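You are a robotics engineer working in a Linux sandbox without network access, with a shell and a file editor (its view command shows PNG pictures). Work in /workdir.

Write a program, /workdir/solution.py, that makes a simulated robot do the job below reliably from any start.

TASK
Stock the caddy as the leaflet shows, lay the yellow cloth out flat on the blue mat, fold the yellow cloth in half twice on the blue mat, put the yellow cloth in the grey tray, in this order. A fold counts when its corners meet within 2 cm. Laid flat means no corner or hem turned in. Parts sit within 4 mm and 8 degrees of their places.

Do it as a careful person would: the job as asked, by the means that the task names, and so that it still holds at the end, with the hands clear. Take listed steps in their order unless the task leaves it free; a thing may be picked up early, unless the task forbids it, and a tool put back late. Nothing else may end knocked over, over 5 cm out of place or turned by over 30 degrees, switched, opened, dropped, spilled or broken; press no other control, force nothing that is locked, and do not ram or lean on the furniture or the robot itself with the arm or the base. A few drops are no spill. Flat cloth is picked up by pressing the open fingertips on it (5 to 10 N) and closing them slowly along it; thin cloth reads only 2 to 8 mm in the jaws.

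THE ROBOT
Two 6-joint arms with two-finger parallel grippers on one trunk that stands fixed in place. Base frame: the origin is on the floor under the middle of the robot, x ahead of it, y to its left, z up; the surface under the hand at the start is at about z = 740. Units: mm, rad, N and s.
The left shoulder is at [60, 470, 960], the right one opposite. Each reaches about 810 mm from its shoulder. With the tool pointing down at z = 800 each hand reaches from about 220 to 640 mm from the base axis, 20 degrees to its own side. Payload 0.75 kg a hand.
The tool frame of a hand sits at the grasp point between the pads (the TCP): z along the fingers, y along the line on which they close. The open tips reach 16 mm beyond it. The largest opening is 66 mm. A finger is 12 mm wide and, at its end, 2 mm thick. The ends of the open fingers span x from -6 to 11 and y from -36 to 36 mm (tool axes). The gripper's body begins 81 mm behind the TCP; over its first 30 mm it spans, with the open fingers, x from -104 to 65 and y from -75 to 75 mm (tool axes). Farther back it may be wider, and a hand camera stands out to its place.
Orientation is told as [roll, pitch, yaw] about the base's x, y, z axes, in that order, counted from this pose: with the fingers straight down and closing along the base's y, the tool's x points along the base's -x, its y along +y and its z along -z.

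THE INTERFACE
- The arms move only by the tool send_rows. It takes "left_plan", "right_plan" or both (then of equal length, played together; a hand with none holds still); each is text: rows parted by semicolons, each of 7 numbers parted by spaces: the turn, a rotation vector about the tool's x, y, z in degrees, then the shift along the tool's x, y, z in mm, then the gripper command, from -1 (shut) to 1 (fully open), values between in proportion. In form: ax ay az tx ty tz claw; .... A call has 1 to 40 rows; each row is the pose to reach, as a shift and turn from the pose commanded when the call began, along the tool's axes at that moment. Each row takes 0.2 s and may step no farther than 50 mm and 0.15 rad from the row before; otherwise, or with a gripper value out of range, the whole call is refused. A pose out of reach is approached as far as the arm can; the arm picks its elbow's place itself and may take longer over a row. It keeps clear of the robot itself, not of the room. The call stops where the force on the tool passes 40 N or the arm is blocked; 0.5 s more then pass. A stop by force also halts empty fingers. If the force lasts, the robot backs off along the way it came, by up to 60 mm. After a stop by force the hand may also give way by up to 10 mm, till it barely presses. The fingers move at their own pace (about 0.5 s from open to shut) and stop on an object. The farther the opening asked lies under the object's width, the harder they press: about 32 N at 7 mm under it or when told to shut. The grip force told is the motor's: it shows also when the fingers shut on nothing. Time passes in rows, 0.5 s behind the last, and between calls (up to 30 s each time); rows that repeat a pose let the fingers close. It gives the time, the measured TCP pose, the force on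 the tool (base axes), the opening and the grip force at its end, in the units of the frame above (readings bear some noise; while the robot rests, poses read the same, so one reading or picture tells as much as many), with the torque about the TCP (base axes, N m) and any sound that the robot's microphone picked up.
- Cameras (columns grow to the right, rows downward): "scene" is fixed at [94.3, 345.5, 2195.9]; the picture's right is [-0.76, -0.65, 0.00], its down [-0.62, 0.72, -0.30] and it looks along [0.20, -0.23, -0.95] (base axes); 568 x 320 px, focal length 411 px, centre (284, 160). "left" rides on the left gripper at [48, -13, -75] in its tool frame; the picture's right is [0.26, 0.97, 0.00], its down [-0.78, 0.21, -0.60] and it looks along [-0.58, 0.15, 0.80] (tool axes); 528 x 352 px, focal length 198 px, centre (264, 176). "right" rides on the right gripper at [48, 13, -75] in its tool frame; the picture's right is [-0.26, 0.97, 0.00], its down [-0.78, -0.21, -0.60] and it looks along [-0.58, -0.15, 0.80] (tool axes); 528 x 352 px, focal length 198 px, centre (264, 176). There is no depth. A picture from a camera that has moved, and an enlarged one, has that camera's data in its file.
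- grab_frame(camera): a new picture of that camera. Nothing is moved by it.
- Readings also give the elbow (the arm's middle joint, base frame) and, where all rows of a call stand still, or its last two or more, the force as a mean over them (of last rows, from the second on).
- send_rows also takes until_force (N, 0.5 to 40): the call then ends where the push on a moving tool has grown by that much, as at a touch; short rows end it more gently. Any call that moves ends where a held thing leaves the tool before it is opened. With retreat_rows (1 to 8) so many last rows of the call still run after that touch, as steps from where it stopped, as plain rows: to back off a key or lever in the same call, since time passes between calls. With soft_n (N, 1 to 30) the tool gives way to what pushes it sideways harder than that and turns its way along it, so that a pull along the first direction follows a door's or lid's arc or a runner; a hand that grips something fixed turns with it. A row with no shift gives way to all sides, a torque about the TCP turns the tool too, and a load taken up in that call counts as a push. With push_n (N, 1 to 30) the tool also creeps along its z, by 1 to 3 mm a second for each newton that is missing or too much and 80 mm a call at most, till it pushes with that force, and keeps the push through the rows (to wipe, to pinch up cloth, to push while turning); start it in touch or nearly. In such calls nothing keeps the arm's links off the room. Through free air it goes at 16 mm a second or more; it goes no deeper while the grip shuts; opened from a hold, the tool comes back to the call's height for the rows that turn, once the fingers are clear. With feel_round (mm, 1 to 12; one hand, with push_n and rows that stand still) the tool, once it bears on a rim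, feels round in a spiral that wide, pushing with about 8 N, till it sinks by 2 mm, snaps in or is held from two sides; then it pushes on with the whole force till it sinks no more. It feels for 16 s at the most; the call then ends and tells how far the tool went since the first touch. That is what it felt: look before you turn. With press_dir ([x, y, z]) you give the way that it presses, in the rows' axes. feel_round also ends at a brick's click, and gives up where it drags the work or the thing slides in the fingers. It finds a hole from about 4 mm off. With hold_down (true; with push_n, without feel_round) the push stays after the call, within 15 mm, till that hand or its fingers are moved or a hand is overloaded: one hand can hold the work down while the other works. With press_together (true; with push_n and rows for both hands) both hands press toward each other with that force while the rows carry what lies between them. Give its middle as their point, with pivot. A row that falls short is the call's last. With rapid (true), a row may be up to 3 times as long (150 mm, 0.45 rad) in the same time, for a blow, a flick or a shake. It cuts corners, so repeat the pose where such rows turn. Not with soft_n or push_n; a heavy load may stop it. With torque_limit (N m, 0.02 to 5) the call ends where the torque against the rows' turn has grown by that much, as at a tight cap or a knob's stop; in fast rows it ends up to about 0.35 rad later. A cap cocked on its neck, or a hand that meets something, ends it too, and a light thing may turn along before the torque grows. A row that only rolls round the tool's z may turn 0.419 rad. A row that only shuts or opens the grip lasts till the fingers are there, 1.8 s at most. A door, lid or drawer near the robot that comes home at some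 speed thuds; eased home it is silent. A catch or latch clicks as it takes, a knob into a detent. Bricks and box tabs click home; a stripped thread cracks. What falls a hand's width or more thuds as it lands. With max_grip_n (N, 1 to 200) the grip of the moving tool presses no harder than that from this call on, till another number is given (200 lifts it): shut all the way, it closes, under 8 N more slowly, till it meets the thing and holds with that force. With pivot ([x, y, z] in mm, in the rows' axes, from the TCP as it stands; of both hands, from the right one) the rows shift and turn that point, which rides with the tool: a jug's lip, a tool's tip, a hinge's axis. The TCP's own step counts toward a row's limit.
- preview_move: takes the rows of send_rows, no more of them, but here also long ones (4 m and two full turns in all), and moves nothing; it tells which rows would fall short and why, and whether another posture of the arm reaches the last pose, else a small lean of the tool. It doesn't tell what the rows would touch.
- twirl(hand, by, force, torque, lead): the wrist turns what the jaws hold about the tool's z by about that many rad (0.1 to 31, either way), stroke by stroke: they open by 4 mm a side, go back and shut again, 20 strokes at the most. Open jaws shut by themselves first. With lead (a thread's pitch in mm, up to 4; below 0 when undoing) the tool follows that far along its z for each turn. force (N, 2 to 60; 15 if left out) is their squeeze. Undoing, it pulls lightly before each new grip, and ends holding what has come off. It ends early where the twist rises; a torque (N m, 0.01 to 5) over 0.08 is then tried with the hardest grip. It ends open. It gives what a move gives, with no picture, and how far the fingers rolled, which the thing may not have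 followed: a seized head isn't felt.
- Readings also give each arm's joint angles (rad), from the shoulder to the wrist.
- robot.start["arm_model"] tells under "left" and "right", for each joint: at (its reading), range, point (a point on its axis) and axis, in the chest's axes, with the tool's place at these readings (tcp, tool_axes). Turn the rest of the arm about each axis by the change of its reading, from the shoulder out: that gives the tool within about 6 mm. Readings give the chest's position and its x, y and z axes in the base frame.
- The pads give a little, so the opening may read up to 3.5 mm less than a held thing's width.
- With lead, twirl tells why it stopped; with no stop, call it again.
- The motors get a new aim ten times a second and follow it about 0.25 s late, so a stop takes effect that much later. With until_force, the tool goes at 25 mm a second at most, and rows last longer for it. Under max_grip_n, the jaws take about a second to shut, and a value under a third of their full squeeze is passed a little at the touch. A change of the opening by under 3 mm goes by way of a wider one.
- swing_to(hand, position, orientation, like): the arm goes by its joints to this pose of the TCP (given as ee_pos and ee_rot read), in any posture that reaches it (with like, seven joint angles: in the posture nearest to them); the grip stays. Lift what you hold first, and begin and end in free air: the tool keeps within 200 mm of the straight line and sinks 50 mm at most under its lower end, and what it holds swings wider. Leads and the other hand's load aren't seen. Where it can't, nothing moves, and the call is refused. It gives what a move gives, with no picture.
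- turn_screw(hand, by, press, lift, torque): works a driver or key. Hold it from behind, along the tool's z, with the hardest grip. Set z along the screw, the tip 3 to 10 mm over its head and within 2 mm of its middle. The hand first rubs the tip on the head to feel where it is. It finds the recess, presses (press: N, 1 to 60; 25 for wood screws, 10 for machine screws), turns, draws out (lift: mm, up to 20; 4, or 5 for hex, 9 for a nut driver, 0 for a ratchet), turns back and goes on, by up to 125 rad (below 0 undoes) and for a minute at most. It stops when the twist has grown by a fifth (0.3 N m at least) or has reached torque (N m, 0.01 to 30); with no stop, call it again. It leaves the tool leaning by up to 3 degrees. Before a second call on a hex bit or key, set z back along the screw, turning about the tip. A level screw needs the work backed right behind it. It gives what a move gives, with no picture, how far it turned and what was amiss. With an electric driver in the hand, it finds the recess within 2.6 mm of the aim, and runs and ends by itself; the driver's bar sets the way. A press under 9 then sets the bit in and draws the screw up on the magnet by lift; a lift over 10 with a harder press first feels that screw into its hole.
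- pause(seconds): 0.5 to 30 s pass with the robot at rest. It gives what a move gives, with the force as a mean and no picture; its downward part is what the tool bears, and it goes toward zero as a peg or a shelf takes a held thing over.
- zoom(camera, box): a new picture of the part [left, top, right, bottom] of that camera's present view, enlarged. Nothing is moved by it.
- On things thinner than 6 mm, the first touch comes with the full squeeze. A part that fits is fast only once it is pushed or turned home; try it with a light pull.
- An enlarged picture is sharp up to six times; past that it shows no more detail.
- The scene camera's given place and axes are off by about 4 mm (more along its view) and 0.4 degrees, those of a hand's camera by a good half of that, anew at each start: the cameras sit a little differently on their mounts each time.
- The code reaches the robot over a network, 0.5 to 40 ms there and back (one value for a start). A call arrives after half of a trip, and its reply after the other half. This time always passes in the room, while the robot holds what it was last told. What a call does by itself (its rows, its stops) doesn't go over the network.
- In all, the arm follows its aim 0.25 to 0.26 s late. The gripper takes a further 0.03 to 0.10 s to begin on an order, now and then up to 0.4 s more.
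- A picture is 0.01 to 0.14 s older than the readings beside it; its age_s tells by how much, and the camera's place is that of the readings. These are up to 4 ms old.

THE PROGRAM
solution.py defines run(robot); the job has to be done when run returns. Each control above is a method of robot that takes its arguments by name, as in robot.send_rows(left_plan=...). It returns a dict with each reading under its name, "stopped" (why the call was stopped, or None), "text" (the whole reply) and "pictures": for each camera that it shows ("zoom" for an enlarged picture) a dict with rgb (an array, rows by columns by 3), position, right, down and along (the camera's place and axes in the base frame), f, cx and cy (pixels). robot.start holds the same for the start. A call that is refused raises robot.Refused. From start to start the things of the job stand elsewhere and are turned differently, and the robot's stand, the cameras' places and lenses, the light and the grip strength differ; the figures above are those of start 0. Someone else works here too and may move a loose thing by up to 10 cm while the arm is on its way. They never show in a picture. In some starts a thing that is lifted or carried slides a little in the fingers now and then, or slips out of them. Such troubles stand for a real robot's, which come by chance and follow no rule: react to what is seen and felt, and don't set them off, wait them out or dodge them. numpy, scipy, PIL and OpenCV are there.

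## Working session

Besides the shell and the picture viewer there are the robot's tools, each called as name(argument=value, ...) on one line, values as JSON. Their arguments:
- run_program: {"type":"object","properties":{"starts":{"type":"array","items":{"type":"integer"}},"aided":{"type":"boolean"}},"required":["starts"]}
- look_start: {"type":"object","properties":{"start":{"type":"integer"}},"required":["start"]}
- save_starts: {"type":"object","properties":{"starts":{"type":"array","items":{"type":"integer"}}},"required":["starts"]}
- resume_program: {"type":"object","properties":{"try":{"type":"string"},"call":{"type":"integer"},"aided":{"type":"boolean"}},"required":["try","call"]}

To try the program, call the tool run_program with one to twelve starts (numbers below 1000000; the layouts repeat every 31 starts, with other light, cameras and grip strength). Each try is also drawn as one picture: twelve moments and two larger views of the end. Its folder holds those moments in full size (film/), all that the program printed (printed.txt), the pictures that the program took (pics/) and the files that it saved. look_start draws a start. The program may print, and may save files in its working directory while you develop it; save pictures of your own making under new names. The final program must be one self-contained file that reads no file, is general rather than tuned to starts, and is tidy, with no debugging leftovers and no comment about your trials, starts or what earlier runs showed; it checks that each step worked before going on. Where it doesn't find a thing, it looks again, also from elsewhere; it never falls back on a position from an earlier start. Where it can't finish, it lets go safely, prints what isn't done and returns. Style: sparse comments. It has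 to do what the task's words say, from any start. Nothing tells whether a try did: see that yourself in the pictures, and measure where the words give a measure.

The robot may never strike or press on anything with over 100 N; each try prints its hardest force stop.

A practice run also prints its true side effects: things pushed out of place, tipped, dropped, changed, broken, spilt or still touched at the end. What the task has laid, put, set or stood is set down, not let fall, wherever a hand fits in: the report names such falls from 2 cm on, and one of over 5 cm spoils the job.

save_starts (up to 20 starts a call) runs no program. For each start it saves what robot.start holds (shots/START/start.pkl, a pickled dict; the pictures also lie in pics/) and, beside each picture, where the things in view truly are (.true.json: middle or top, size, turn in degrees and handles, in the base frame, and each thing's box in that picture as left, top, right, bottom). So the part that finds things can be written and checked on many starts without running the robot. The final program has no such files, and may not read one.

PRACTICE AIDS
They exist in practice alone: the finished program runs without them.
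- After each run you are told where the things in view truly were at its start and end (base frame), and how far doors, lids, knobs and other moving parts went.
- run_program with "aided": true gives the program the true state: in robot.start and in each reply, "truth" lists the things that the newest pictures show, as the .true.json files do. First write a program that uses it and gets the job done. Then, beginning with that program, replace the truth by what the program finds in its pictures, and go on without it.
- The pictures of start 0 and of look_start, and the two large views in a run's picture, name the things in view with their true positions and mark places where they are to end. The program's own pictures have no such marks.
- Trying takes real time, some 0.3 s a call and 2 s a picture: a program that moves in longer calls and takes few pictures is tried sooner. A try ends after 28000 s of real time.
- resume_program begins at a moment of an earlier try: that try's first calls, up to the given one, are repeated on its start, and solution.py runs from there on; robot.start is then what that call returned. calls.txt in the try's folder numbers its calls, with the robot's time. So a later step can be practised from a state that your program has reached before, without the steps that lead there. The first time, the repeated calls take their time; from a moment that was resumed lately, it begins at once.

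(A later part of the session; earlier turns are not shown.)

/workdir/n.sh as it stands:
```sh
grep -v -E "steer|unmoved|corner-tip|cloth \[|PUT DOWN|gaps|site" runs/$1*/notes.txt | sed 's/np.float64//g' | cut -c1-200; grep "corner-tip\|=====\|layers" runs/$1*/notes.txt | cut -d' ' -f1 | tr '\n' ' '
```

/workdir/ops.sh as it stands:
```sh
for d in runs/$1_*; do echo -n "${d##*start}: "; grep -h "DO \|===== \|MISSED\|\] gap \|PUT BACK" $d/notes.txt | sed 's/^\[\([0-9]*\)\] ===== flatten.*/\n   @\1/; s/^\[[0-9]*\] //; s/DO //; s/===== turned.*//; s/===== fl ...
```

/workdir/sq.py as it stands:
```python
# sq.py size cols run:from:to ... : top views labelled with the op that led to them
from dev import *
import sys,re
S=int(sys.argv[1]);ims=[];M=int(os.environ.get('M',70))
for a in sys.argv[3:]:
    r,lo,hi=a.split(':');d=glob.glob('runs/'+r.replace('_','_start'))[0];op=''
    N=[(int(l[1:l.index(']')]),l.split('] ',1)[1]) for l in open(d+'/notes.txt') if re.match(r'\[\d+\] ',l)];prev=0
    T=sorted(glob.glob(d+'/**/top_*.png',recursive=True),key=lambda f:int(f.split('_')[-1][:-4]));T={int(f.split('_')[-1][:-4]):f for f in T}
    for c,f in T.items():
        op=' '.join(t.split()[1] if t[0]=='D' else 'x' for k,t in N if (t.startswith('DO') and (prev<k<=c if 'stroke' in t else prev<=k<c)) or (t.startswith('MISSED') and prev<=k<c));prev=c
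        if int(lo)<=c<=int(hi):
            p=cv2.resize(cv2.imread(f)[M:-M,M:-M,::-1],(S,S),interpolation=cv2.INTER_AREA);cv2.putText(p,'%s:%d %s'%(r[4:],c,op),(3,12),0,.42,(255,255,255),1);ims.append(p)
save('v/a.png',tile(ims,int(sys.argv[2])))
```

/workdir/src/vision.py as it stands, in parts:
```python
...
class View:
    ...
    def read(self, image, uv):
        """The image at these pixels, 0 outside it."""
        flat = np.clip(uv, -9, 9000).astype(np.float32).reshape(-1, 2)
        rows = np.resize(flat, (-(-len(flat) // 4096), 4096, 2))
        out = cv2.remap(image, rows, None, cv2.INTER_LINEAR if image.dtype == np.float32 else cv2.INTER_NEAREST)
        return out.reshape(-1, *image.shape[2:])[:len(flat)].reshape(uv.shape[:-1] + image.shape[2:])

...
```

run_program(starts=[194,195,196,197,198,199,200,201,202,203,204,205], aided=true)

```text
start 194: the program ran to its end; ended at 584 s after 349 calls; force stops 0; side effects: none; picture: runs/111_start194/film.png
truly, at the start (base frame, mm): cleaning caddy middle [336.0, 476.0, 757.0], turned 92.0 degrees; alcohol dispenser middle [316.0, 318.0, 789.0], turned -122.0 degrees; flux remover can middle [595.0, 546.0, 802.0], turned 164.0 degrees; lacquer bottle middle [344.0, 171.0, 788.0], turned -24.0 degrees; swab tube middle [516.0, 437.0, 792.0], turned 65.0 degrees; flux bottle middle [462.0, 361.0, 790.0], turned 146.0 degrees; solder tube middle [607.0, 359.0, 780.0], turned -56.0 degrees; yellow cloth middle [603.0, -288.0, 756.0], its own corners [[571.0, -327.0, 741.0], [630.0, -373.0, 752.0], [687.0, -198.0, 741.0], [543.0, -255.0, 741.0]], 27% lying open; blue mat top [425.0, 60.0, 742.0], turned -90.0 degrees; clean tray top [358.0, -275.0, 744.0], turned -90.0 degrees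; grey tray middle [358.0, -275.0, 750.0], turned -90.0 degrees
truly, at the end (base frame, mm): cleaning caddy middle [336.0, 476.0, 757.0], turned 92.0 degrees; alcohol dispenser middle [312.0, 415.0, 794.0], turned -103.0 degrees; flux remover can middle [308.0, 482.0, 807.0], turned -141.0 degrees; lacquer bottle middle [306.0, 540.0, 791.0], turned -66.0 degrees; swab tube middle [375.0, 418.0, 797.0], turned 60.0 degrees; flux bottle middle [371.0, 485.0, 795.0], turned 164.0 degrees; solder tube middle [369.0, 543.0, 785.0], turned -46.0 degrees; yellow cloth middle [353.0, -273.0, 748.0], its own corners [[402.0, -194.0, 745.0], [412.0, -194.0, 745.0], [413.0, -194.0, 752.0], [404.0, -202.0, 745.0]], 25% lying open; blue mat top [425.0, 60.0, 742.0], turned -90.0 degrees; clean tray top [358.0, -275.0, 744.0], turned -90.0 degrees
Done.

start 195: the program ran to its end; ended at 1339 s after 643 calls; force stops 0; side effects: none; picture: runs/111_start195/film.png
truly, at the start (base frame, mm): cleaning caddy middle [401.0, 291.0, 757.0], turned -92.0 degrees; alcohol dispenser middle [396.0, 68.0, 791.0], turned 51.0 degrees; flux remover can middle [572.0, 153.0, 804.0], turned -66.0 degrees; lacquer bottle middle [513.0, 280.0, 786.0], turned -71.0 degrees; swab tube middle [672.0, 216.0, 792.0], turned -172.0 degrees; flux bottle middle [628.0, 372.0, 790.0], turned 51.0 degrees; solder tube middle [305.0, 337.0, 780.0], turned -164.0 degrees; yellow cloth middle [645.0, -400.0, 755.0], its own corners [[603.0, -434.0, 741.0], [653.0, -484.0, 757.0], [743.0, -326.0, 741.0], [595.0, -361.0, 741.0]], 28% lying open; blue mat top [475.0, -40.0, 742.0], turned -90.0 degrees; clean tray top [408.0, -375.0, 744.0], turned -90.0 degrees; grey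 tray middle [408.0, -375.0, 750.0], turned -90.0 degrees
truly, at the end (base frame, mm): cleaning caddy middle [402.0, 291.0, 757.0], turned -92.0 degrees; alcohol dispenser middle [430.0, 351.0, 794.0], turned 84.0 degrees; flux remover can middle [431.0, 283.0, 807.0], turned -91.0 degrees; lacquer bottle middle [428.0, 224.0, 791.0], turned -7.0 degrees; swab tube middle [367.0, 351.0, 797.0], turned -111.0 degrees; flux bottle middle [367.0, 284.0, 795.0], turned 60.0 degrees; solder tube middle [365.0, 225.0, 785.0], turned -160.0 degrees; yellow cloth middle [434.0, -36.0, 744.0], its own corners [[322.0, 100.0, 743.0], [313.0, -166.0, 749.0], [580.0, -171.0, 749.0], [557.0, 111.0, 755.0]], 89% lying open; blue mat top [475.0, -40.0, 742.0], turned -90.0 degrees; clean tray top [408.0, -375.0, 744.0], turned -90.0 degrees; grey tray middle [408.0, -375.0, 750.0], turned -90.0 degrees
TimeoutError

start 196: the program ran to its end; ended at 1131 s after 591 calls; force stops 0; side effects: none; picture: runs/111_start196/film.png
truly, at the start (base frame, mm): cleaning caddy middle [376.0, 189.0, 758.0], turned 84.0 degrees; alcohol dispenser middle [496.0, 260.0, 789.0], turned 85.0 degrees; flux remover can middle [465.0, 361.0, 802.0], turned -80.0 degrees; lacquer bottle middle [290.0, 352.0, 786.0], turned -48.0 degrees; swab tube middle [489.0, 48.0, 794.0], turned 156.0 degrees; flux bottle middle [532.0, 374.0, 790.0], turned 36.0 degrees; solder tube middle [669.0, 302.0, 780.0], turned 67.0 degrees; yellow cloth middle [617.0, -385.0, 755.0], its own corners [[570.0, -421.0, 740.0], [638.0, -447.0, 741.0], [705.0, -299.0, 741.0], [569.0, -328.0, 741.0]], 27% lying open; blue mat top [425.0, -40.0, 742.0], turned -90.0 degrees; clean tray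 top [358.0, -375.0, 744.0], turned -90.0 degrees; grey tray middle [358.0, -375.0, 750.0], turned -90.0 degrees
truly, at the end (base frame, mm): cleaning caddy middle [375.0, 189.0, 758.0], turned 84.0 degrees; alcohol dispenser middle [342.0, 133.0, 796.0], turned 60.0 degrees; flux remover can middle [349.0, 200.0, 809.0], turned -124.0 degrees; lacquer bottle middle [355.0, 258.0, 791.0], turned -118.0 degrees; swab tube middle [406.0, 125.0, 799.0], turned -174.0 degrees; flux bottle middle [411.0, 193.0, 796.0], turned 38.0 degrees; solder tube middle [417.0, 251.0, 786.0], turned -54.0 degrees; yellow cloth middle [358.0, -363.0, 747.0], its own corners [[414.0, -287.0, 745.0], [408.0, -286.0, 750.0], [422.0, -285.0, 751.0], [412.0, -300.0, 760.0]], 27% lying open; blue mat top [425.0, -40.0, 742.0], turned -90.0 degrees; clean tray top [358.0, -375.0, 744.0], turned -90.0 degrees; grey tray middle [358.0, -375.0, 750.0], turned -90.0 degrees
Done.

start 197: the program ran to its end; ended at 1305 s after 661 calls; force stops 0; side effects: none; picture: runs/111_start197/film.png
truly, at the start (base frame, mm): cleaning caddy middle [391.0, 364.0, 757.0], turned 171.0 degrees; alcohol dispenser middle [719.0, 277.0, 789.0], turned -162.0 degrees; flux remover can middle [537.0, 216.0, 802.0], turned 12.0 degrees; lacquer bottle middle [538.0, 428.0, 786.0], turned 158.0 degrees; swab tube middle [422.0, 209.0, 792.0], turned 158.0 degrees; flux bottle middle [644.0, 214.0, 790.0], turned 168.0 degrees; solder tube middle [545.0, 351.0, 780.0], turned 97.0 degrees; yellow cloth middle [622.0, -383.0, 756.0], its own corners [[563.0, -408.0, 741.0], [620.0, -468.0, 752.0], [736.0, -325.0, 741.0], [566.0, -347.0, 742.0]], 27% lying open; blue mat top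 [475.0, -40.0, 742.0], turned -90.0 degrees; clean tray top [408.0, -375.0, 744.0], turned -90.0 degrees; grey tray middle [408.0, -375.0, 750.0], turned -90.0 degrees
truly, at the end (base frame, mm): cleaning caddy middle [393.0, 363.0, 757.0], turned 171.0 degrees; alcohol dispenser middle [449.0, 329.0, 794.0], turned 165.0 degrees; flux remover can middle [382.0, 335.0, 807.0], turned 17.0 degrees; lacquer bottle middle [323.0, 345.0, 791.0], turned 153.0 degrees; swab tube middle [459.0, 389.0, 797.0], turned 106.0 degrees; flux bottle middle [392.0, 398.0, 795.0], turned 133.0 degrees; solder tube middle [334.0, 407.0, 785.0], turned 99.0 degrees; yellow cloth middle [511.0, 2.0, 747.0], its own corners [[439.0, 176.0, 753.0], [367.0, -85.0, 743.0], [607.0, -156.0, 752.0], [532.0, 89.0, 746.0]], 74% lying open; blue mat top [475.0, -40.0, 742.0], turned -90.0 degrees; clean tray top [408.0, -375.0, 744.0], turned -90.0 degrees; grey tray middle [408.0, -375.0, 750.0], turned -90.0 degrees
TimeoutError

start 198: the program ran to its end; ended at 1260 s after 693 calls; force stops 0; side effects: none; picture: runs/111_start198/film.png
truly, at the start (base frame, mm): cleaning caddy middle [408.0, 172.0, 759.0], turned 61.0 degrees; alcohol dispenser middle [322.0, 373.0, 789.0], turned -158.0 degrees; flux remover can middle [603.0, 480.0, 802.0], turned -138.0 degrees; lacquer bottle middle [726.0, 265.0, 786.0], turned 8.0 degrees; swab tube middle [688.0, 184.0, 792.0], turned -128.0 degrees; flux bottle middle [542.0, 198.0, 790.0], turned 88.0 degrees; solder tube middle [591.0, 240.0, 780.0], turned 151.0 degrees; yellow cloth middle [642.0, -370.0, 755.0], its own corners [[601.0, -399.0, 741.0], [667.0, -452.0, 753.0], [727.0, -295.0, 741.0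], [583.0, -342.0, 746.0]], 28% lying open; blue mat top [475.0, -40.0, 742.0], turned -90.0 degrees; clean tray top [408.0, -375.0, 744.0], turned -90.0 degrees; grey tray middle [408.0, -375.0, 750.0], turned -90.0 degrees
truly, at the end (base frame, mm): cleaning caddy middle [410.0, 171.0, 759.0], turned 60.0 degrees; alcohol dispenser middle [358.0, 133.0, 796.0], turned 176.0 degrees; flux remover can middle [389.0, 192.0, 809.0], turned 135.0 degrees; lacquer bottle middle [418.0, 243.0, 792.0], turned -142.0 degrees; swab tube middle [412.0, 102.0, 800.0], turned 165.0 degrees; flux bottle middle [444.0, 161.0, 797.0], turned 63.0 degrees; solder tube middle [473.0, 211.0, 786.0], turned 141.0 degrees; yellow cloth middle [414.0, -376.0, 748.0], its own corners [[466.0, -303.0, 748.0], [479.0, -300.0, 747.0], [479.0, -305.0, 750.0], [469.0, -309.0, 749.0]], 27% lying open; blue mat top [475.0, -40.0, 742.0], turned -90.0 degrees; clean tray top [408.0, -375.0, 744.0], turned -90.0 degrees; grey tray middle [408.0, -375.0, 750.0], turned -90.0 degrees
Done.

start 199: the program ran to its end; ended at 1042 s after 531 calls; force stops 0; side effects: none; picture: runs/111_start199/film.png
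truly, at the start (base frame, mm): cleaning caddy middle [360.0, 319.0, 758.0], turned 120.0 degrees; alcohol dispenser middle [431.0, 597.0, 789.0], turned -103.0 degrees; flux remover can middle [525.0, 367.0, 802.0], turned 30.0 degrees; lacquer bottle middle [596.0, 516.0, 786.0], turned 160.0 degrees; swab tube middle [506.0, 296.0, 792.0], turned 72.0 degrees; flux bottle middle [621.0, 342.0, 790.0], turned 119.0 degrees; solder tube middle [465.0, 464.0, 780.0], turned 126.0 degrees; yellow cloth middle [608.0, -252.0, 756.0], its own corners [[563.0, -282.0, 741.0], [618.0, -332.0, 752.0], [685.0, -167.0, 741.0], [555.0, -216.0, 741.0]], 26% lying open; blue mat top [425.0, 60.0, 742.0], turned -90.0 degrees; clean tray top [358.0, -275.0, 744.0], turned -90.0 degrees; grey tray middle [358.0, -275.0, 750.0], turned -90.0 degrees; leaflet middle [772.0, 122.0, 873.0], turned -87.0 degrees
truly, at the end (base frame, mm): cleaning caddy middle [360.0, 319.0, 758.0], turned 120.0 degrees; alcohol dispenser middle [369.0, 254.0, 796.0], turned -157.0 degrees; flux remover can middle [334.0, 311.0, 809.0], turned -34.0 degrees; lacquer bottle middle [303.0, 362.0, 792.0], turned 99.0 degrees; swab tube middle [424.0, 286.0, 799.0], turned 111.0 degrees; flux bottle middle [387.0, 342.0, 796.0], turned -160.0 degrees; solder tube middle [358.0, 393.0, 785.0], turned 157.0 degrees; yellow cloth middle [355.0, -263.0, 747.0], its own corners [[413.0, -187.0, 747.0], [410.0, -198.0, 750.0], [411.0, -183.0, 754.0], [409.0, -188.0, 748.0]], 26% lying open; blue mat top [425.0, 60.0, 742.0], turned -90.0 degrees; clean tray top [358.0, -275.0, 744.0], turned -90.0 degrees
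Done.

start 200: the program ran to its end; ended at 1310 s after 678 calls; force stops 4, the hardest at 40 N; side effects: none; picture: runs/111_start200/film.png
truly, at the start (base frame, mm): cleaning caddy middle [335.0, 417.0, 757.0], turned 80.0 degrees; alcohol dispenser middle [383.0, 232.0, 789.0], turned -150.0 degrees; flux remover can middle [557.0, 330.0, 802.0], turned -53.0 degrees; lacquer bottle middle [452.0, 410.0, 786.0], turned -99.0 degrees; swab tube middle [566.0, 34.0, 794.0], turned 178.0 degrees; flux bottle middle [463.0, 266.0, 790.0], turned -80.0 degrees; solder tube middle [603.0, 207.0, 780.0], turned -58.0 degrees; yellow cloth middle [613.0, -384.0, 758.0], its own corners [[575.0, -414.0, 741.0], [633.0, -459.0, 743.0], [700.0, -308.0, 741.0], [555.0, -353.0, 746.0]], 27% lying open; blue mat top [425.0, -40.0, 742.0], turned -90.0 degrees; clean tray top [358.0, -375.0, 744.0], turned -90.0 degrees; grey tray middle [358.0, -375.0, 750.0], turned -90.0 degrees
truly, at the end (base frame, mm): cleaning caddy middle [335.0, 417.0, 757.0], turned 80.0 degrees; alcohol dispenser middle [300.0, 362.0, 794.0], turned -137.0 degrees; flux remover can middle [310.0, 428.0, 807.0], turned -106.0 degrees; lacquer bottle middle [320.0, 486.0, 791.0], turned 169.0 degrees; swab tube middle [362.0, 351.0, 797.0], turned 48.0 degrees; flux bottle middle [371.0, 417.0, 795.0], turned -63.0 degrees; yellow cloth middle [408.0, 13.0, 746.0], its own corners [[299.0, -148.0, 748.0], [551.0, -53.0, 743.0], [487.0, 185.0, 741.0], [368.0, 95.0, 750.0]], 80% lying open; blue mat top [425.0, -40.0, 742.0], turned -90.0 degrees; clean tray top [358.0, -375.0, 744.0], turned -90.0 degrees; grey tray middle [358.0, -375.0, 750.0], turned -90.0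 degrees
TimeoutError

start 201: the program ran to its end; ended at 1331 s after 644 calls; force stops 0; side effects: none; picture: runs/111_start201/film.png
truly, at the start (base frame, mm): cleaning caddy middle [358.0, 317.0, 757.0], turned -68.0 degrees; alcohol dispenser middle [390.0, 488.0, 789.0], turned 31.0 degrees; flux remover can middle [523.0, 178.0, 804.0], turned -161.0 degrees; lacquer bottle middle [506.0, 268.0, 786.0], turned -18.0 degrees; swab tube middle [640.0, 334.0, 792.0], turned -123.0 degrees; flux bottle middle [454.0, 598.0, 790.0], turned 30.0 degrees; solder tube middle [484.0, 328.0, 780.0], turned -32.0 degrees; yellow cloth middle [599.0, -329.0, 757.0], its own corners [[559.0, -355.0, 740.0], [624.0, -394.0, 754.0], [691.0, -233.0, 741.0], [550.0, -306.0, 744.0]], 22% lying open; blue mat top [425.0, 10.0, 742.0], turned -90.0 degrees; clean tray top [358.0, -325.0, 744.0], turned -90.0 degrees; grey tray middle [358.0, -325.0, 750.0], turned -90.0 degrees
truly, at the end (base frame, mm): cleaning caddy middle [358.0, 317.0, 757.0], turned -68.0 degrees; alcohol dispenser middle [361.0, 382.0, 794.0], turned 12.0 degrees; flux remover can middle [388.0, 320.0, 807.0], turned -168.0 degrees; lacquer bottle middle [409.0, 265.0, 791.0], turned 126.0 degrees; swab tube middle [302.0, 358.0, 797.0], turned -119.0 degrees; flux bottle middle [329.0, 297.0, 795.0], turned 40.0 degrees; solder tube middle [351.0, 242.0, 785.0], turned 32.0 degrees; yellow cloth middle [435.0, -16.0, 744.0], its own corners [[582.0, -139.0, 754.0], [308.0, -156.0, 758.0], [291.0, 120.0, 743.0], [568.0, 122.0, 743.0]], 97% lying open; blue mat top [425.0, 10.0, 742.0], turned -90.0 degrees; grey tray middle [358.0, -325.0, 750.0], turned -90.0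 degrees
TimeoutError

start 202: the program ran to its end; ended at 1334 s after 643 calls; force stops 0; side effects: none; picture: runs/111_start202/film.png
truly, at the start (base frame, mm): cleaning caddy middle [317.0, 251.0, 757.0], turned -75.0 degrees; alcohol dispenser middle [565.0, 259.0, 789.0], turned 25.0 degrees; flux remover can middle [462.0, 382.0, 802.0], turned -111.0 degrees; lacquer bottle middle [647.0, 182.0, 786.0], turned -179.0 degrees; swab tube middle [506.0, 176.0, 792.0], turned -67.0 degrees; flux bottle middle [435.0, 220.0, 790.0], turned 11.0 degrees; solder tube middle [576.0, 348.0, 780.0], turned 5.0 degrees; yellow cloth middle [633.0, -447.0, 753.0], its own corners [[576.0, -455.0, 740.0], [606.0, -524.0, 748.0], [757.0, -414.0, 741.0], [594.0, -411.0, 744.0]], 27% lying open; blue mat top [425.0, -90.0, 742.0], turned -90.0 degrees; clean tray top [358.0, -425.0, 744.0], turned -90.0 degrees; grey tray middle [358.0, -425.0, 750.0], turned -90.0 degrees; leaflet middle [755.0, -62.0, 873.0], turned -90.0 degrees
truly, at the end (base frame, mm): cleaning caddy middle [317.0, 251.0, 757.0], turned -75.0 degrees; alcohol dispenser middle [328.0, 316.0, 794.0], turned 18.0 degrees; flux remover can middle [346.0, 251.0, 807.0], turned -151.0 degrees; lacquer bottle middle [362.0, 194.0, 791.0], turned -76.0 degrees; swab tube middle [266.0, 299.0, 797.0], turned -29.0 degrees; flux bottle middle [286.0, 235.0, 795.0], turned 29.0 degrees; solder tube middle [301.0, 177.0, 785.0], turned 28.0 degrees; yellow cloth middle [361.0, -66.0, 746.0], its own corners [[431.0, 70.0, 747.0], [412.0, 72.0, 759.0], [430.0, -192.0, 757.0], [431.0, -196.0, 757.0]], 50% lying open; blue mat top [425.0, -90.0, 742.0], turned -90.0 degrees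; clean tray top [358.0, -425.0, 744.0], turned -90.0 degrees; grey tray middle [358.0, -425.0, 750.0], turned -90.0 degrees
TimeoutError

start 203: the program ran to its end; ended at 640 s after 377 calls; force stops 1, the hardest at 43 N; side effects: none; picture: runs/111_start203/film.png
truly, at the start (base frame, mm): cleaning caddy middle [357.0, 138.0, 758.0], turned -87.0 degrees; alcohol dispenser middle [517.0, 249.0, 789.0], turned 45.0 degrees; flux remover can middle [506.0, 18.0, 804.0], turned -148.0 degrees; lacquer bottle middle [538.0, 156.0, 786.0], turned 132.0 degrees; swab tube middle [593.0, 377.0, 792.0], turned -51.0 degrees; flux bottle middle [653.0, 171.0, 790.0], turned 33.0 degrees; solder tube middle [446.0, 397.0, 780.0], turned -171.0 degrees; yellow cloth middle [620.0, -470.0, 755.0], its own corners [[562.0, -480.0, 741.0], [601.0, -548.0, 754.0], [741.0, -442.0, 741.0], [598.0, -422.0, 741.0]], 26% lying open; blue mat top [425.0, -90.0, 742.0], turned -90.0 degrees; clean tray top [358.0, -425.0, 744.0], turned -90.0 degrees; grey tray middle [358.0, -425.0, 750.0], turned -90.0 degrees
truly, at the end (base frame, mm): cleaning caddy middle [358.0, 136.0, 759.0], turned -86.0 degrees; alcohol dispenser middle [379.0, 198.0, 795.0], turned 31.0 degrees; flux remover can middle [386.0, 131.0, 809.0], turned -177.0 degrees; lacquer bottle middle [390.0, 73.0, 793.0], turned -109.0 degrees; swab tube middle [318.0, 194.0, 798.0], turned -57.0 degrees; flux bottle middle [324.0, 127.0, 797.0], turned 98.0 degrees; solder tube middle [328.0, 68.0, 788.0], turned 114.0 degrees; yellow cloth middle [354.0, -414.0, 748.0], its own corners [[414.0, -343.0, 751.0], [412.0, -341.0, 755.0], [406.0, -331.0, 753.0], [407.0, -345.0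, 757.0]], 26% lying open; blue mat top [425.0, -90.0, 742.0], turned -90.0 degrees; clean tray top [358.0, -425.0, 744.0], turned -90.0 degrees; grey tray middle [358.0, -425.0, 750.0], turned -90.0 degrees
Done.

start 204: the program ran to its end; ended at 1331 s after 675 calls; force stops 0; side effects: none; picture: runs/111_start204/film.png
truly, at the start (base frame, mm): cleaning caddy middle [408.0, 450.0, 757.0], turned -71.0 degrees; alcohol dispenser middle [630.0, 523.0, 789.0], turned -150.0 degrees; flux remover can middle [704.0, 309.0, 802.0], turned -93.0 degrees; lacquer bottle middle [317.0, 261.0, 786.0], turned 11.0 degrees; swab tube middle [417.0, 99.0, 794.0], turned -24.0 degrees; flux bottle middle [531.0, 101.0, 792.0], turned -18.0 degrees; solder tube middle [769.0, 362.0, 780.0], turned -66.0 degrees; yellow cloth middle [599.0, -358.0, 756.0], its own corners [[551.0, -399.0, 740.0], [622.0, -437.0, 750.0], [680.0, -252.0, 741.0], [541.0, -348.0, 746.0]], 27% lying open; blue mat top [425.0, 10.0, 742.0], turned -90.0 degrees; clean tray top [358.0, -325.0, 744.0], turned -90.0 degrees; grey tray middle [358.0, -325.0, 750.0], turned -90.0 degrees
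truly, at the end (base frame, mm): cleaning caddy middle [408.0, 450.0, 757.0], turned -71.0 degrees; alcohol dispenser middle [413.0, 515.0, 794.0], turned -147.0 degrees; flux remover can middle [437.0, 453.0, 807.0], turned -127.0 degrees; lacquer bottle middle [456.0, 396.0, 791.0], turned 160.0 degrees; swab tube middle [354.0, 495.0, 797.0], turned 27.0 degrees; flux bottle middle [378.0, 432.0, 795.0], turned 43.0 degrees; solder tube middle [396.0, 377.0, 785.0], turned 18.0 degrees; yellow cloth middle [423.0, 13.0, 744.0], its own corners [[291.0, -131.0, 743.0], [549.0, -103.0, 743.0], [546.0, 152.0, 745.0], [303.0, 113.0, 743.0]], 93% lying open; blue mat top [425.0, 10.0, 742.0], turned -90.0 degrees; clean tray top [358.0, -325.0, 744.0], turned -90.0 degrees; grey tray middle [358.0, -325.0, 750.0], turned -90.0 degrees
TimeoutError

start 205: the program ran to its end; ended at 1326 s after 673 calls; force stops 0; side effects: none; picture: runs/111_start205/film.png
truly, at the start (base frame, mm): cleaning caddy middle [357.0, 193.0, 758.0], turned -90.0 degrees; alcohol dispenser middle [500.0, 233.0, 789.0], turned 21.0 degrees; flux remover can middle [635.0, 296.0, 802.0], turned -80.0 degrees; lacquer bottle middle [515.0, 157.0, 786.0], turned -180.0 degrees; swab tube middle [470.0, 350.0, 792.0], turned -146.0 degrees; flux bottle middle [602.0, 183.0, 790.0], turned -152.0 degrees; solder tube middle [331.0, 401.0, 780.0], turned 126.0 degrees; yellow cloth middle [579.0, -457.0, 755.0], its own corners [[561.0, -506.0, 741.0], [599.0, -540.0, 755.0], [650.0, -356.0, 741.0], [531.0, -438.0, 741.0]], 26% lying open; blue mat top [425.0, -90.0, 742.0], turned -90.0 degrees; clean tray top [358.0, -425.0, 744.0], turned -90.0 degrees;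 grey tray middle [358.0, -425.0, 750.0], turned -90.0 degrees
truly, at the end (base frame, mm): cleaning caddy middle [357.0, 193.0, 758.0], turned -90.0 degrees; alcohol dispenser middle [383.0, 254.0, 794.0], turned 30.0 degrees; flux remover can middle [386.0, 187.0, 809.0], turned -119.0 degrees; lacquer bottle middle [386.0, 127.0, 793.0], turned -57.0 degrees; swab tube middle [320.0, 253.0, 797.0], turned -155.0 degrees; flux bottle middle [322.0, 187.0, 796.0], turned -112.0 degrees; solder tube middle [322.0, 127.0, 787.0], turned 147.0 degrees; yellow cloth middle [389.0, -82.0, 745.0], its own corners [[444.0, -227.0, 749.0], [467.0, 48.0, 749.0], [461.0, 55.0, 749.0], [448.0, -213.0, 743.0]], 50% lying open; blue mat top [425.0, -90.0, 742.0], turned -90.0 degrees; clean tray top [358.0, -425.0, 744.0], turned -90.0 degrees; grey tray middle [358.0, -425.0, 750.0], turned -90.0 degrees
TimeoutError
```

```bash
cd /workdir; bash ops.sh 111
```

```text
194:  @198 tip ch hemn hem FLAT FOLD1( 13 276 13 274 ) g3:141,288 g18:138,288 FOLD2(12 11 2 15 ) g6:149,138 TRAY( 8 10 1 12 ) g3:140,151 
195:  @199 tip hemn hemn hem s FLAT FOLD1( 7 274 9 277 ) g14:140,287 g7:140,287 PUT BACK FOLD2( 7 16 3 8 ) g16:149,137 TRAY( 8 16 4 11 ) g18:145,156 @371 tip hemn hem hemn ch ch hemn hem s hemF hem hemF hem hemF hem 
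196:  @198 tip x ch x x hemn hem hemF s FLAT FOLD1( 1 275 3 278 ) g3:141,283 g2:138,283 FOLD2(14 18 1 11 ) g19:145,146 @418 tip ch hemn hem s FLAT FOLD1(279 15 266 9 ) g20:137,290 g17:132,290 FOLD2( 6 8 16 13 ) g10:147,146 TRAY(13 6 14 18 ) g16:145,150 
197:  @216 tip ch hemn hem hemF s FLAT FOLD1( 19 274 7 277 ) g21:141,286 g9:141,286 PUT BACK FOLD2(16 19 37 18 ) g22:139,152 @394 tip ch hemn hemn hem s FLAT FOLD1( 18 279 27 273 ) g9:137,283 g0:144,283 PUT BACK PUT BACK PUT BACK PUT BACK FOLD2( 22 273 60 252 ) @580 hemn hemn ch hem 
198:  @266 tip x ch hemn hem s FLAT FOLD1( 6 274 9 276 ) g5:137,285 g14:138,285 PUT BACK FOLD2( 4 18 8 11 ) g9:143,145 TRAY( 1 14 11 4 ) g2:154,148 @480 tip ch hemn hem s FLAT FOLD1( 2 264 11 273 ) g22:142,286 g9:140,286 FOLD2( 7 14 2 12 ) g2:150,140 TRAY( 7 13 5 11 ) g5:150,154 
199:  @198 tip ch x hemn hemn hem hemF hem ch ch hemn hem hemF s FLAT FOLD1( 11 281 12 274 ) g12:138,283 g14:139,283 FOLD2( 5 9 15 8 ) g13:145,145 TRAY( 4 11 15 5 ) g12:149,146 
200:  @199 tip ch hemn hem s FLAT FOLD1( 10 276 7 272 ) g16:141,284 g7:139,284 FOLD2(11 4 13 4 ) g17:148,143 @337 tip tip ch ch hemn tip ch ch hemn tip ch hemn ch tip ch ch hemn hem 
201:  @201 tip ch ch hemn s FLAT FOLD1( 18 260 11 280 ) g17:135,283 g11:142,283 FOLD2( 4 10 6 17 ) g16:130,141 TRAY( 3 21 6 24 ) g25:139,144 @366 tip ch hemn hem s hemF s hem s FLAT FOLD1(264 17 259 8 ) g24:141,285 @522 hemn hemn s hem s hemF 
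202:  @198 tip ch hemn s FLAT FOLD1( 17 274 30 279 ) g2:139,295 g30:140,295 @293 hemn hemn s hem s FLAT FOLD1( 20 280 17 268 ) g9:139,288 g18:138,288 PUT BACK FOLD2( 8 1 28 37 ) @430 tip ch tip tip ch ch hemn hem hemF hem s FLAT 
203:  @199 tip ch hemn hem s FLAT FOLD1(277 10 278 12 ) g16:138,287 g2:137,287 FOLD2(11 4 10 6 ) g8:141,142 TRAY( 7 3 12 14 ) g18:149,144 
204:  @234 tip ch hemn hem s hemF s FLAT FOLD1( 14 277 28 277 ) g23:138,292 @369 hemn hemn ch hemn hem s hemF s FLAT FOLD1( 1 282 19 277 ) g3:139,287 g2:138,287 PUT BACK PUT BACK PUT BACK PUT BACK FOLD2( 2 269 53 241 ) @572 hemn x hemn ch hemn 
205:  @198 tip ch hemn s FLAT FOLD1(279 7 266 30 ) g14:141,290 g30:145,290 @297 hemn hem FLAT FOLD1(277 21 268 3 ) g3:136,289 g19:135,289 FOLD2(23 33 19 6 ) g32:144,158 @388 tip hemn FLAT FOLD1(283 19 265 4 ) g3:139,286 g21:137,286 FOLD2(21 29 16 6 ) g28:146,160 @482 tip ch tip ch x hemn s hem s hemF s FLAT 
```

```bash
cd /workdir; python3 fa.py 111 1; python3 fa.py 111 2; python3 fa.py 111 t | sed 's/| up.*| end/| end/'
```

```text
194 294 F1 | tip -43,-10 Bmv   8,  0   6, -2 T-B -41,  5 >   4, 12 z 1/ 1 | tip -24, 30 Bmv  -1, -1  -8,  2 T-B  -3, 11 >   8, 10 z 1/12
195 306 F1 | tip -38,-18 Bmv   4,  0   3, -2 T-B -10,  8 >  -3,  6 z 1/10 | tip -27, 34 Bmv   0,  0  -2,  2 T-B -12, 10 >   1,  9 z 1/13
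196 382 F1 | tip -40,-23 Bmv   0,  0  -2,  0 T-B  -1, -6 >  -1, -3 z12/14 | tip -29, 22 Bmv   0,  0  -2, -1 T-B  -5,  1 >   1,  0 z 5/11
196 536 F1 | tip -38,-17 Bmv   0,  0  -1,  3 T-B -23,-10 > -14, -5 z 1/20 | tip -29, 23 Bmv   0, -1  -1, -2 T-B  -8,  5 >   5,  7 z 1/16
197 346 F1 | tip -29,-11 Bmv   1, -1   4, -2 T-B -16,  9 > -17,  8 z 6/ 1 | tip -25, 24 Bmv   0,  0  -1, -4 T-B   3,  3 >   5,  5 z 7/ 4
197 522 F1 | tip -33,-21 Bmv   7,  0   4, -1 T-B -17,  1 > -18,  0 z 6/ 4 | tip -23, 31 Bmv  -2, -1  -6,  1 T-B -21, 31 >  26,  6 z11/ 1
198 409 F1 | tip -28,-18 Bmv   4,  0  12, -4 T-B -20,-11 >   2,  6 z11/16 | tip -33, 31 Bmv   0, -1  -6,  0 T-B -38,  8 >   4,  8 z 3/13
198 632 F1 | tip -22,-20 Bmv   4,  1   5, -4 T-B   6,  0 >   2,  1 z12/16 | tip -24, 33 Bmv   0,  1   2, -1 T-B  -2, 13 >   4, 10 z11/18
199 476 F1 | tip -32,-21 Bmv   1,  0   0,  1 T-B -18, -1 > -11,  0 z 8/14 | tip -27, 23 Bmv   0,  0  -3, -9 T-B -22,  7 >   9,  7 z 7/ 4
200 301 F1 | tip -34,-15 Bmv   0,  0   9, -8 T-B -11,  9 >  -6,  8 z 4/10 | tip -30, 23 Bmv   0,  0  -6, -4 T-B -14,  6 >  -6,  4 z 8/18
201 313 F1 | tip -29,-11 Bmv   1,  0   3,  9 T-B  -7,  6 >  15, -9 z 5/ 5 | tip -30, 31 Bmv   1,  0   1,  1 T-B  -3, 10 >   3, 11 z 1/ 7
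201 514 F1 | tip -41,-20 Bmv   9,  3   0, -3 T-B -35, -1 > -17,  4 z 8/15 | tip -22, 20 Bmv  -2,  1   1,  3 T-B -17, 13 >   0,  8 z16/15
202 283 F1 | tip -31,-22 Bmv   0,  0  -4, -2 T-B  -5, 13 >  -5, 16 z 3/ 5 | tip -28, 39 Bmv   1, -1  -3, -1 T-B  15, 20 >  20, 22 z 1/14
202 384 F1 | tip -28,-14 Bmv   0,  0  -3,  0 T-B -26, -4 > -20, -3 z 4/18 | tip -32, 27 Bmv   0,  0  -1,  0 T-B   5,  8 >  13, 11 z 3/ 1
203 319 F1 | tip -30,-15 Bmv   1,  1   1,  0 T-B -13,  6 >  -9,  5 z 7/16 | tip -29, 26 Bmv   0,  0   2, -4 T-B   4,  6 >  11,  4 z 3/ 6
204 361 F1 | tip -29,-18 Bmv   4,  1  10, -4 T-B -30,-12 >  -9, 11 z12/ 3 | tip -20, 23 Bmv   0,  1  -1, -5 T-B  17, 10 >  26, 10 z16/ 8
204 514 F1 | tip -29,-15 Bmv   0,  0   1,  6 T-B -10, -8 >   1, -1 z 6/ 6 | tip -18, 19 Bmv   0,  1   4,-11 T-B  10, 12 >  19,  4 z 8/ 5
205 287 F1 | tip -39,-19 Bmv  10,  1   4, -9 T-B -22,  6 >  -2,  7 z 1/12 | tip -24, 36 Bmv  -3,  0  -2, -5 T-B -44, 14 >  24, 19 z 2/12
205 352 F1 | tip -38,-19 Bmv   6,  0   1, -5 T-B -35,-10 >   0,  3 z 1/ 8 | tip -28, 29 Bmv  -1,  0  -1,  0 T-B -21, 17 >  17, 12 z 1/ 1
205 446 F1 | tip -27,-24 Bmv   0,  0   4, -2 T-B  -3, -6 >  -3, -3 z 1/15 | tip -27, 35 Bmv   0,  1   0, -1 T-B   1, 18 >  11, 15 z 1/14
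194 328 F2 T2-B2  11, -6 B2-tip -27,-30 | tip -17, 21 Bmv  -2, 11 | go  10,-11  -3, -2 | T1 T2 B2  12,  0  11,-11  12,-10 z [ 1  1  1 10]
195 352 F2 T2-B2   9,  2 B2-tip -20,-32 | tip -28, 25 Bmv  -1, 16 | go  -1,-11  -2,  0 | T1 T2 B2   7,  3  -1,-11   0, -8 z [1 2 1 5]
196 416 F2 T2-B2   0,  0 B2-tip -28,-30 | tip -27, 27 Bmv   1,  9 | go  12, 13  -4, 15 | T1 T2 B2  -1, -1  11, 13  -3, 10 z [1 2 5 8]
196 570 F2 T2-B2   6, -4 B2-tip -27,-29 | tip -22, 29 Bmv   0,-11 | go   0,-10  -6,  5 | T1 T2 B2   4,  7   1, -9  -6,  2 z [ 1  5  7 17]
197 392 F2 T2-B2  -4,-11 B2-tip -24,-15 | tip -17, 28 Bmv   1, 25 | go  22,  5 -15, 16 | T1 T2 B2   7, 15  22,  5 -14, 13 z [5 1 7 5]
198 461 F2 T2-B2   3, -1 B2-tip -35,-24 | tip -30, 13 Bmv   4, -4 | go  13,  1   0, -1 | T1 T2 B2   0, -4  18, -5  11,  0 z [1 1 8 5]
198 672 F2 T2-B2  10, -5 B2-tip -35,-25 | tip -23, 17 Bmv   3,  2 | go   8, -6  -5, -3 | T1 T2 B2   6,  3  10,-10   9, -8 z [4 3 2 5]
199 510 F2 T2-B2   8, -8 B2-tip -31,-21 | tip -25, 25 Bmv  -8,  5 | go   4, -1 -11,  6 | T1 T2 B2   0,  5   6, -1  -8,  4 z [ 4  4 10  6]
200 335 F2 T2-B2   4,  7 B2-tip -24,-31 | tip -19, 24 Bmv  -1,  5 | go  10,  2  -5,  4 | T1 T2 B2  10,  5  10,  1  -2, -4 z [2 1 2 5]
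201 347 F2 T2-B2  12, -1 B2-tip -27,-25 | tip -27, 12 Bmv   3, 20 | go  -9,-11 -16, -6 | T1 T2 B2   1, -4  -7,-10 -13,-11 z [ 2 11  8  6]
202 430 F2 T2-B2  39,-19 B2-tip -33,-30 | tip -21, 26 Bmv   1, 11 | go -23,-20   1,  4 | T1 T2 B2   5,  6 -18,-23   0, -1 z [ 1 11  1 10]
203 356 F2 T2-B2   4,-11 B2-tip -31,-18 | tip -23, 23 Bmv -15,-14 | go  11,  8   6,  9 | T1 T2 B2   4,  2  14,  4   8,  7 z [ 7 11 10 11]
205 386 F2 T2-B2  12,-17 B2-tip -32, -9 | tip -20, 29 Bmv  -2, -6 | go  24,  4  -2, 26 | T1 T2 B2   6,  2  25,  1   0, 23 z [ 1  2  7 12]
205 480 F2 T2-B2  16,-10 B2-tip -34, -7 | tip -21, 25 Bmv  -5,-17 | go  20,  2  -2, 20 | T1 T2 B2   6,  3  21,  1   1, 21 z [1 4 1 5]
194 345 tray | f2  12,  0  11,-11  12,-10 | end   8,  2   8, -8   8, -9
195 369 tray | f2   7,  3  -1,-11   0, -8 | end   7,  3   2,-12  -2,-11
196 587 tray | f2   4,  7   1, -9  -6,  2 | end   1,  6   2, -8 -13,  2
198 478 tray | f2   0, -4  18, -5  11,  0 | end   1, -1  15, -1   4, -1
198 689 tray | f2   6,  3  10,-10   9, -8 | end   6,  3   9,-10   4,-10
199 527 tray | f2   0,  5   6, -1  -8,  4 | end  -1,  4   4,  2 -11,  3
201 364 tray | f2   1, -4  -7,-10 -13,-11 | end   2,  2 -16, -9 -21,-12
203 373 tray | f2   4,  2  14,  4   8,  7 | end   2,  2  12,  8  -2,  7
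```

```bash
cd /workdir && M=50 python3 sq.py 165 9 111_195:371:643 111_200:335:678
```

```text
(no output)
```

View /workdir/v/a.png

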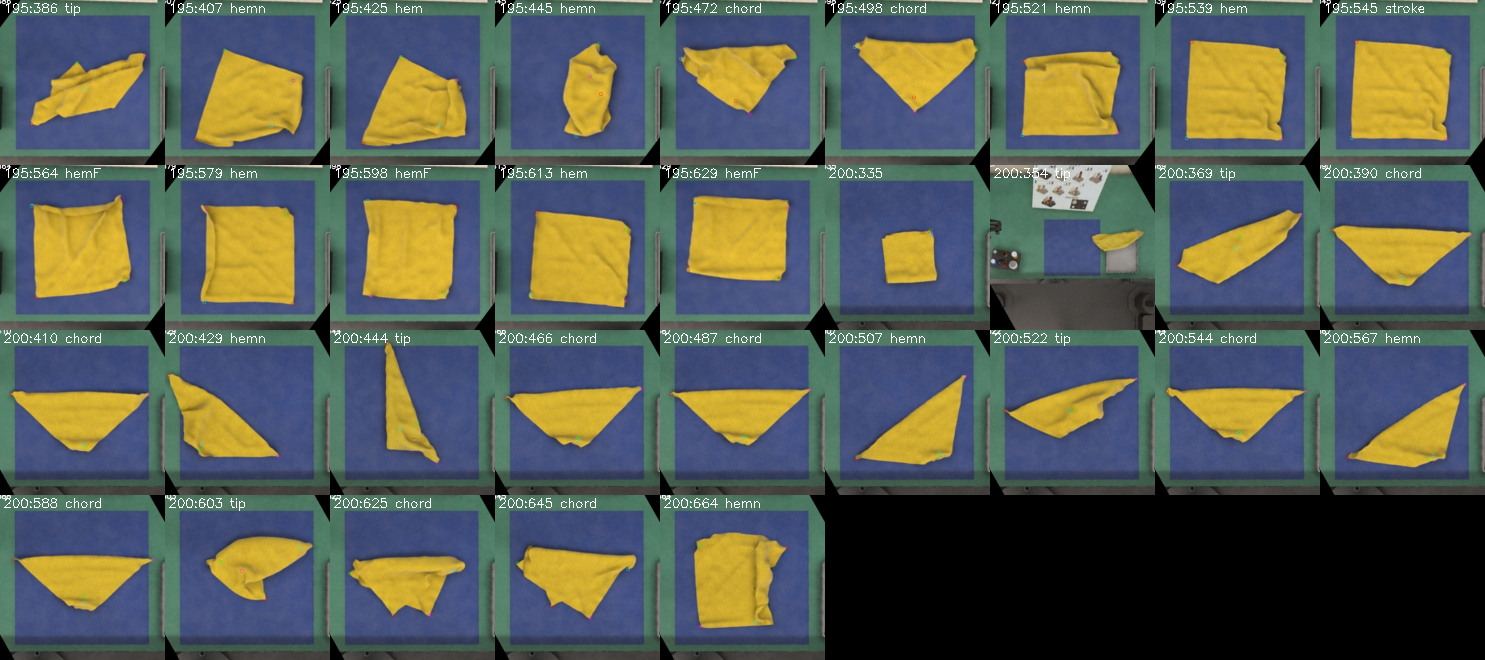

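```bash
cd /workdir && cat > rg.py <<'E'
import sys,glob,re,numpy as np
n=np.linalg.norm
rows=[];names=[]
for r in sorted(sum([glob.glob('runs/%s_*'%a) for a in sys.argv[1:]],[])):
    raw=open(r+'/notes.txt').read().split('\n');N=[re.sub(r'^\[\d+\] ','',l) for l in raw]
    for e,l in enumerate(N):
        if not l.startswith('===== fold1'): continue
        b=max(i for i in range(e) if N[i].startswith('====='))
        S=[(l.split(' tips')[0],np.array(eval(l.split('tips')[1].split('C')[0]),float),np.array(eval(l.split(' C ')[1]),float)) for l in N[b:e] if ' tips ' in l]
        if [s[0] for s in S]!=['up']+['mid']*4+['let go','dabbed']: continue
        cl=lambda e:np.array(re.findall(r'-?\d+',[l for l in N[:e] if l.startswith('cloth')][-1])[:12],float).reshape(4,3)
        F,F0=cl(e),cl(b);fl=np.array(re.findall(r'-?[\d.]+',[l for l in N[:b] if l.startswith('flaw')][-1]),float)
        gaps=eval([l for l in N[b:e] if l.startswith('gaps')][0][5:]);pl=[l for l in N[b:e] if l.startswith('plan')][-1];pl=eval(pl[pl.index('[('):])
        t,C=S[4][1:];a=(t[0]-t[1])[:2];a/=n(a);R=np.array([[a[1],-a[0],0],[a[0],a[1],0],[0,0,1]])
        T=[n(S[0][2]-p,axis=1).argmin() for p in S[0][1]];B=sorted(set(range(4))-set(T),key=lambda k:-C[k,1])
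        for j in (0,1):
            if (R@(t[j]-C[B[j]]))[0]<-60: continue
            rows.append(dict(y=(R@(F[T[j]]-t[j]))[0],err=(R@(F[T[j]]-F[B[j]]))[0],zT=F[T[j],2]-742,side=fl[1+2*j],rec=fl[6+j],recB=fl[5+3*j],gap=gaps[j],bite=pl[j][1][0]+19-F0[T[j],0],z0=F0[T[j],2]-742,
              tside=n(F0[T[j]]-F0[B[j]]),upx=(S[0][2][T[j]]-S[0][1][j])[0],upz=(S[0][2][T[j]]-S[0][1][j])[2],hx=(S[2][2][T[j]]-S[2][1][j])[0],hz=(S[2][2][T[j]]-S[2][1][j])[2],hd=n(S[2][2][T[j]]-S[2][1][j]),
              drawn=(R@(S[1][2][B[j]]-S[1][1][j]))[0]+S[1][1][j][2]-742,tip=(R@(t[j]-C[B[j]]))[0],tip3=(R@(S[3][1][j]-S[3][2][B[j]]))[0]+S[3][1][j][2]-742,tip2=(R@(S[2][1][j]-S[2][2][B[j]]))[0]+S[2][1][j][2]-742,tz=t[j][2]-742,Bmv=(R@(F-C)[B[j]])[0],zB=C[B[j],2]-742,odd=T[j]%2,g=int(r[5:8])*2+j));names.append(r[-3:]+':'+raw[e][1:4]+'LR'[j])
K=list(rows[0]);X=np.array([[r[k] for k in K] for r in rows]);Z=X.copy()
for g in set(X[:,-1]): Z[X[:,-1]==g]-=Z[X[:,-1]==g].mean(0)
print(len(X))
for i,k in enumerate(K[:-1]): print('%6s %6.1f sd %4.1f  r_y %5.2f r_err %5.2f'%(k,X[:,i].mean(),Z[:,i].std(),np.corrcoef(Z[:,0],Z[:,i])[0,1],np.corrcoef(Z[:,1],Z[:,i])[0,1]))
def fit(t,*f):
    A=Z[:,[K.index(k) for k in f]];c=np.linalg.lstsq(A,Z[:,K.index(t)],rcond=None)[0];print(t,dict(zip(f,c.round(2))),'res %.1f'%(Z[:,K.index(t)]-A@c).std())
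fit('err','drawn');fit('err','drawn','tip','tip3','tip2');fit('err','drawn','tip','tip3','zT');fit('err','side','rec','recB');fit('err','drawn','hd','hz','tip','zT','Bmv')
E
python3 rg.py 103 104 111 | sed 's/np.float64//g'
```

```text
100
     y   30.9 sd  9.9  r_y  1.00 r_err  0.86
   err    0.9 sd  9.1  r_y  0.86 r_err  1.00
    zT   10.2 sd  5.3  r_y -0.24 r_err -0.28
  side  271.2 sd  5.6  r_y -0.04 r_err -0.11
   rec    4.0 sd  2.5  r_y -0.16 r_err -0.19
  recB    4.4 sd  2.2  r_y -0.06 r_err  0.05
   gap    2.0 sd  0.9  r_y  0.03 r_err  0.09
  bite   30.2 sd  3.6  r_y  0.21 r_err  0.16
    z0    4.9 sd  4.9  r_y  0.03 r_err  0.12
 tside  273.8 sd  7.0  r_y -0.05 r_err -0.18
   upx   -1.2 sd  3.6  r_y -0.17 r_err -0.10
   upz    5.9 sd  9.9  r_y  0.10 r_err  0.22
    hx    0.2 sd  4.3  r_y -0.06 r_err  0.04
    hz    6.4 sd  9.3  r_y  0.11 r_err  0.22
    hd   22.1 sd  5.1  r_y  0.16 r_err  0.18
 drawn  309.0 sd  7.9  r_y -0.28 r_err -0.34
   tip  -29.9 sd  4.7  r_y -0.06 r_err  0.34
  tip3   -1.6 sd  4.6  r_y  0.06 r_err  0.36
  tip2    2.9 sd  6.2  r_y  0.18 r_err  0.44
    tz   25.4 sd  1.0  r_y -0.14 r_err  0.00
   Bmv    0.1 sd  3.8  r_y  0.48 r_err  0.26
    zB    7.2 sd  5.7  r_y  0.02 r_err  0.11
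   odd    0.5 sd  0.5  r_y -0.36 r_err -0.42
err {'drawn': (-0.39)} res 8.5
err {'drawn': (-0.31), 'tip': (0.38), 'tip3': (-0.63), 'tip2': (0.71)} res 7.8
err {'drawn': (-0.29), 'tip': (0.36), 'tip3': (0.19), 'zT': (-0.46)} res 7.8
err {'side': (-0.26), 'rec': (-0.85), 'recB': (0.17)} res 8.8
err {'drawn': (-0.27), 'hd': (0.14), 'hz': (-0.03), 'tip': (0.46), 'zT': (-0.44), 'Bmv': (0.37)} res 7.7
```

```bash
cd /workdir && python3 - <<'E'
s=open('rg.py').read()
s=s.replace("odd=T[j]%2,","odd=T[j]%2,diag=n((F0[T[j]]-F0[B[1-j]])[:2])-n((F0[T[1-j]]-F0[B[j]])[:2]),m23=(R@(S[3][2]-S[2][2])[B[j]])[0]*0+(R@(S[2][2]-S[1][2])[B[j]])[0],m34=(R@(S[3][2]-S[2][2])[B[j]])[0],m45=(R@(S[4][2]-S[3][2])[B[j]])[0],z2=S[2][1][j][2]-742,lat=(R@(t.mean(0)-C[B].mean(0)))[1]*(2*j-1),lat2=(R@(S[2][1].mean(0)-S[2][2][B].mean(0)))[1]*(2*j-1),lat1=(R@(S[1][1].mean(0)-S[1][2][B].mean(0)))[1]*(2*j-1),lat0=(R@(F0[T].mean(0)-S[0][1].mean(0)))[1]*(2*j-1),latF=(R@(F[T].mean(0)-F[B].mean(0)))[1]*(2*j-1),")
s=s[:s.index("fit('err','drawn');")]+"""fit('err','diag');fit('err','odd','lat2','lat0');fit('err','odd','latF');fit('err','diag','tip2','lat2');fit('err','odd','tip2','lat2','lat0','bite','zT')
e=Z[:,1].reshape(-1,2);print('common',e.mean(1).std(),'half diff',np.diff(e).std()/2)
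"""
s=s.replace("enumerate(K[:-1]):","list(enumerate(K[:-1]))[22:]:")
open('rg.py','w').write(s)
E
python3 rg.py 103 104 111 | sed 's/np.float64//g'
```

```text
100
   odd    0.5 sd  0.5  r_y -0.36 r_err -0.42
  diag    0.0 sd 13.0  r_y  0.45 r_err  0.53
   m23   -0.7 sd  4.5  r_y -0.39 r_err -0.49
   m34    0.3 sd  1.4  r_y  0.06 r_err -0.13
   m45    1.1 sd  2.6  r_y  0.11 r_err -0.17
    z2   88.0 sd  1.6  r_y  0.01 r_err  0.05
   lat    0.0 sd  2.6  r_y -0.08 r_err -0.09
  lat2    0.0 sd  5.4  r_y -0.28 r_err -0.39
  lat1    0.0 sd 13.5  r_y -0.39 r_err -0.49
  lat0    0.0 sd  2.3  r_y -0.21 r_err -0.10
  latF    0.0 sd  4.1  r_y  0.16 r_err  0.21
err {'diag': (0.37)} res 7.7
err {'odd': (-4.92), 'lat2': (-0.35), 'lat0': (-0.13)} res 8.1
err {'odd': (-9.82), 'latF': (0.83)} res 7.6
err {'diag': (0.34), 'tip2': (0.39), 'lat2': (0.2)} res 7.5
err {'odd': (-2.2), 'tip2': (0.5), 'lat2': (-0.3), 'lat0': (-0.08), 'bite': (0.67), 'zT': (-0.43)} res 7.1
common 6.191718825243525 half diff 6.656295886843662
```

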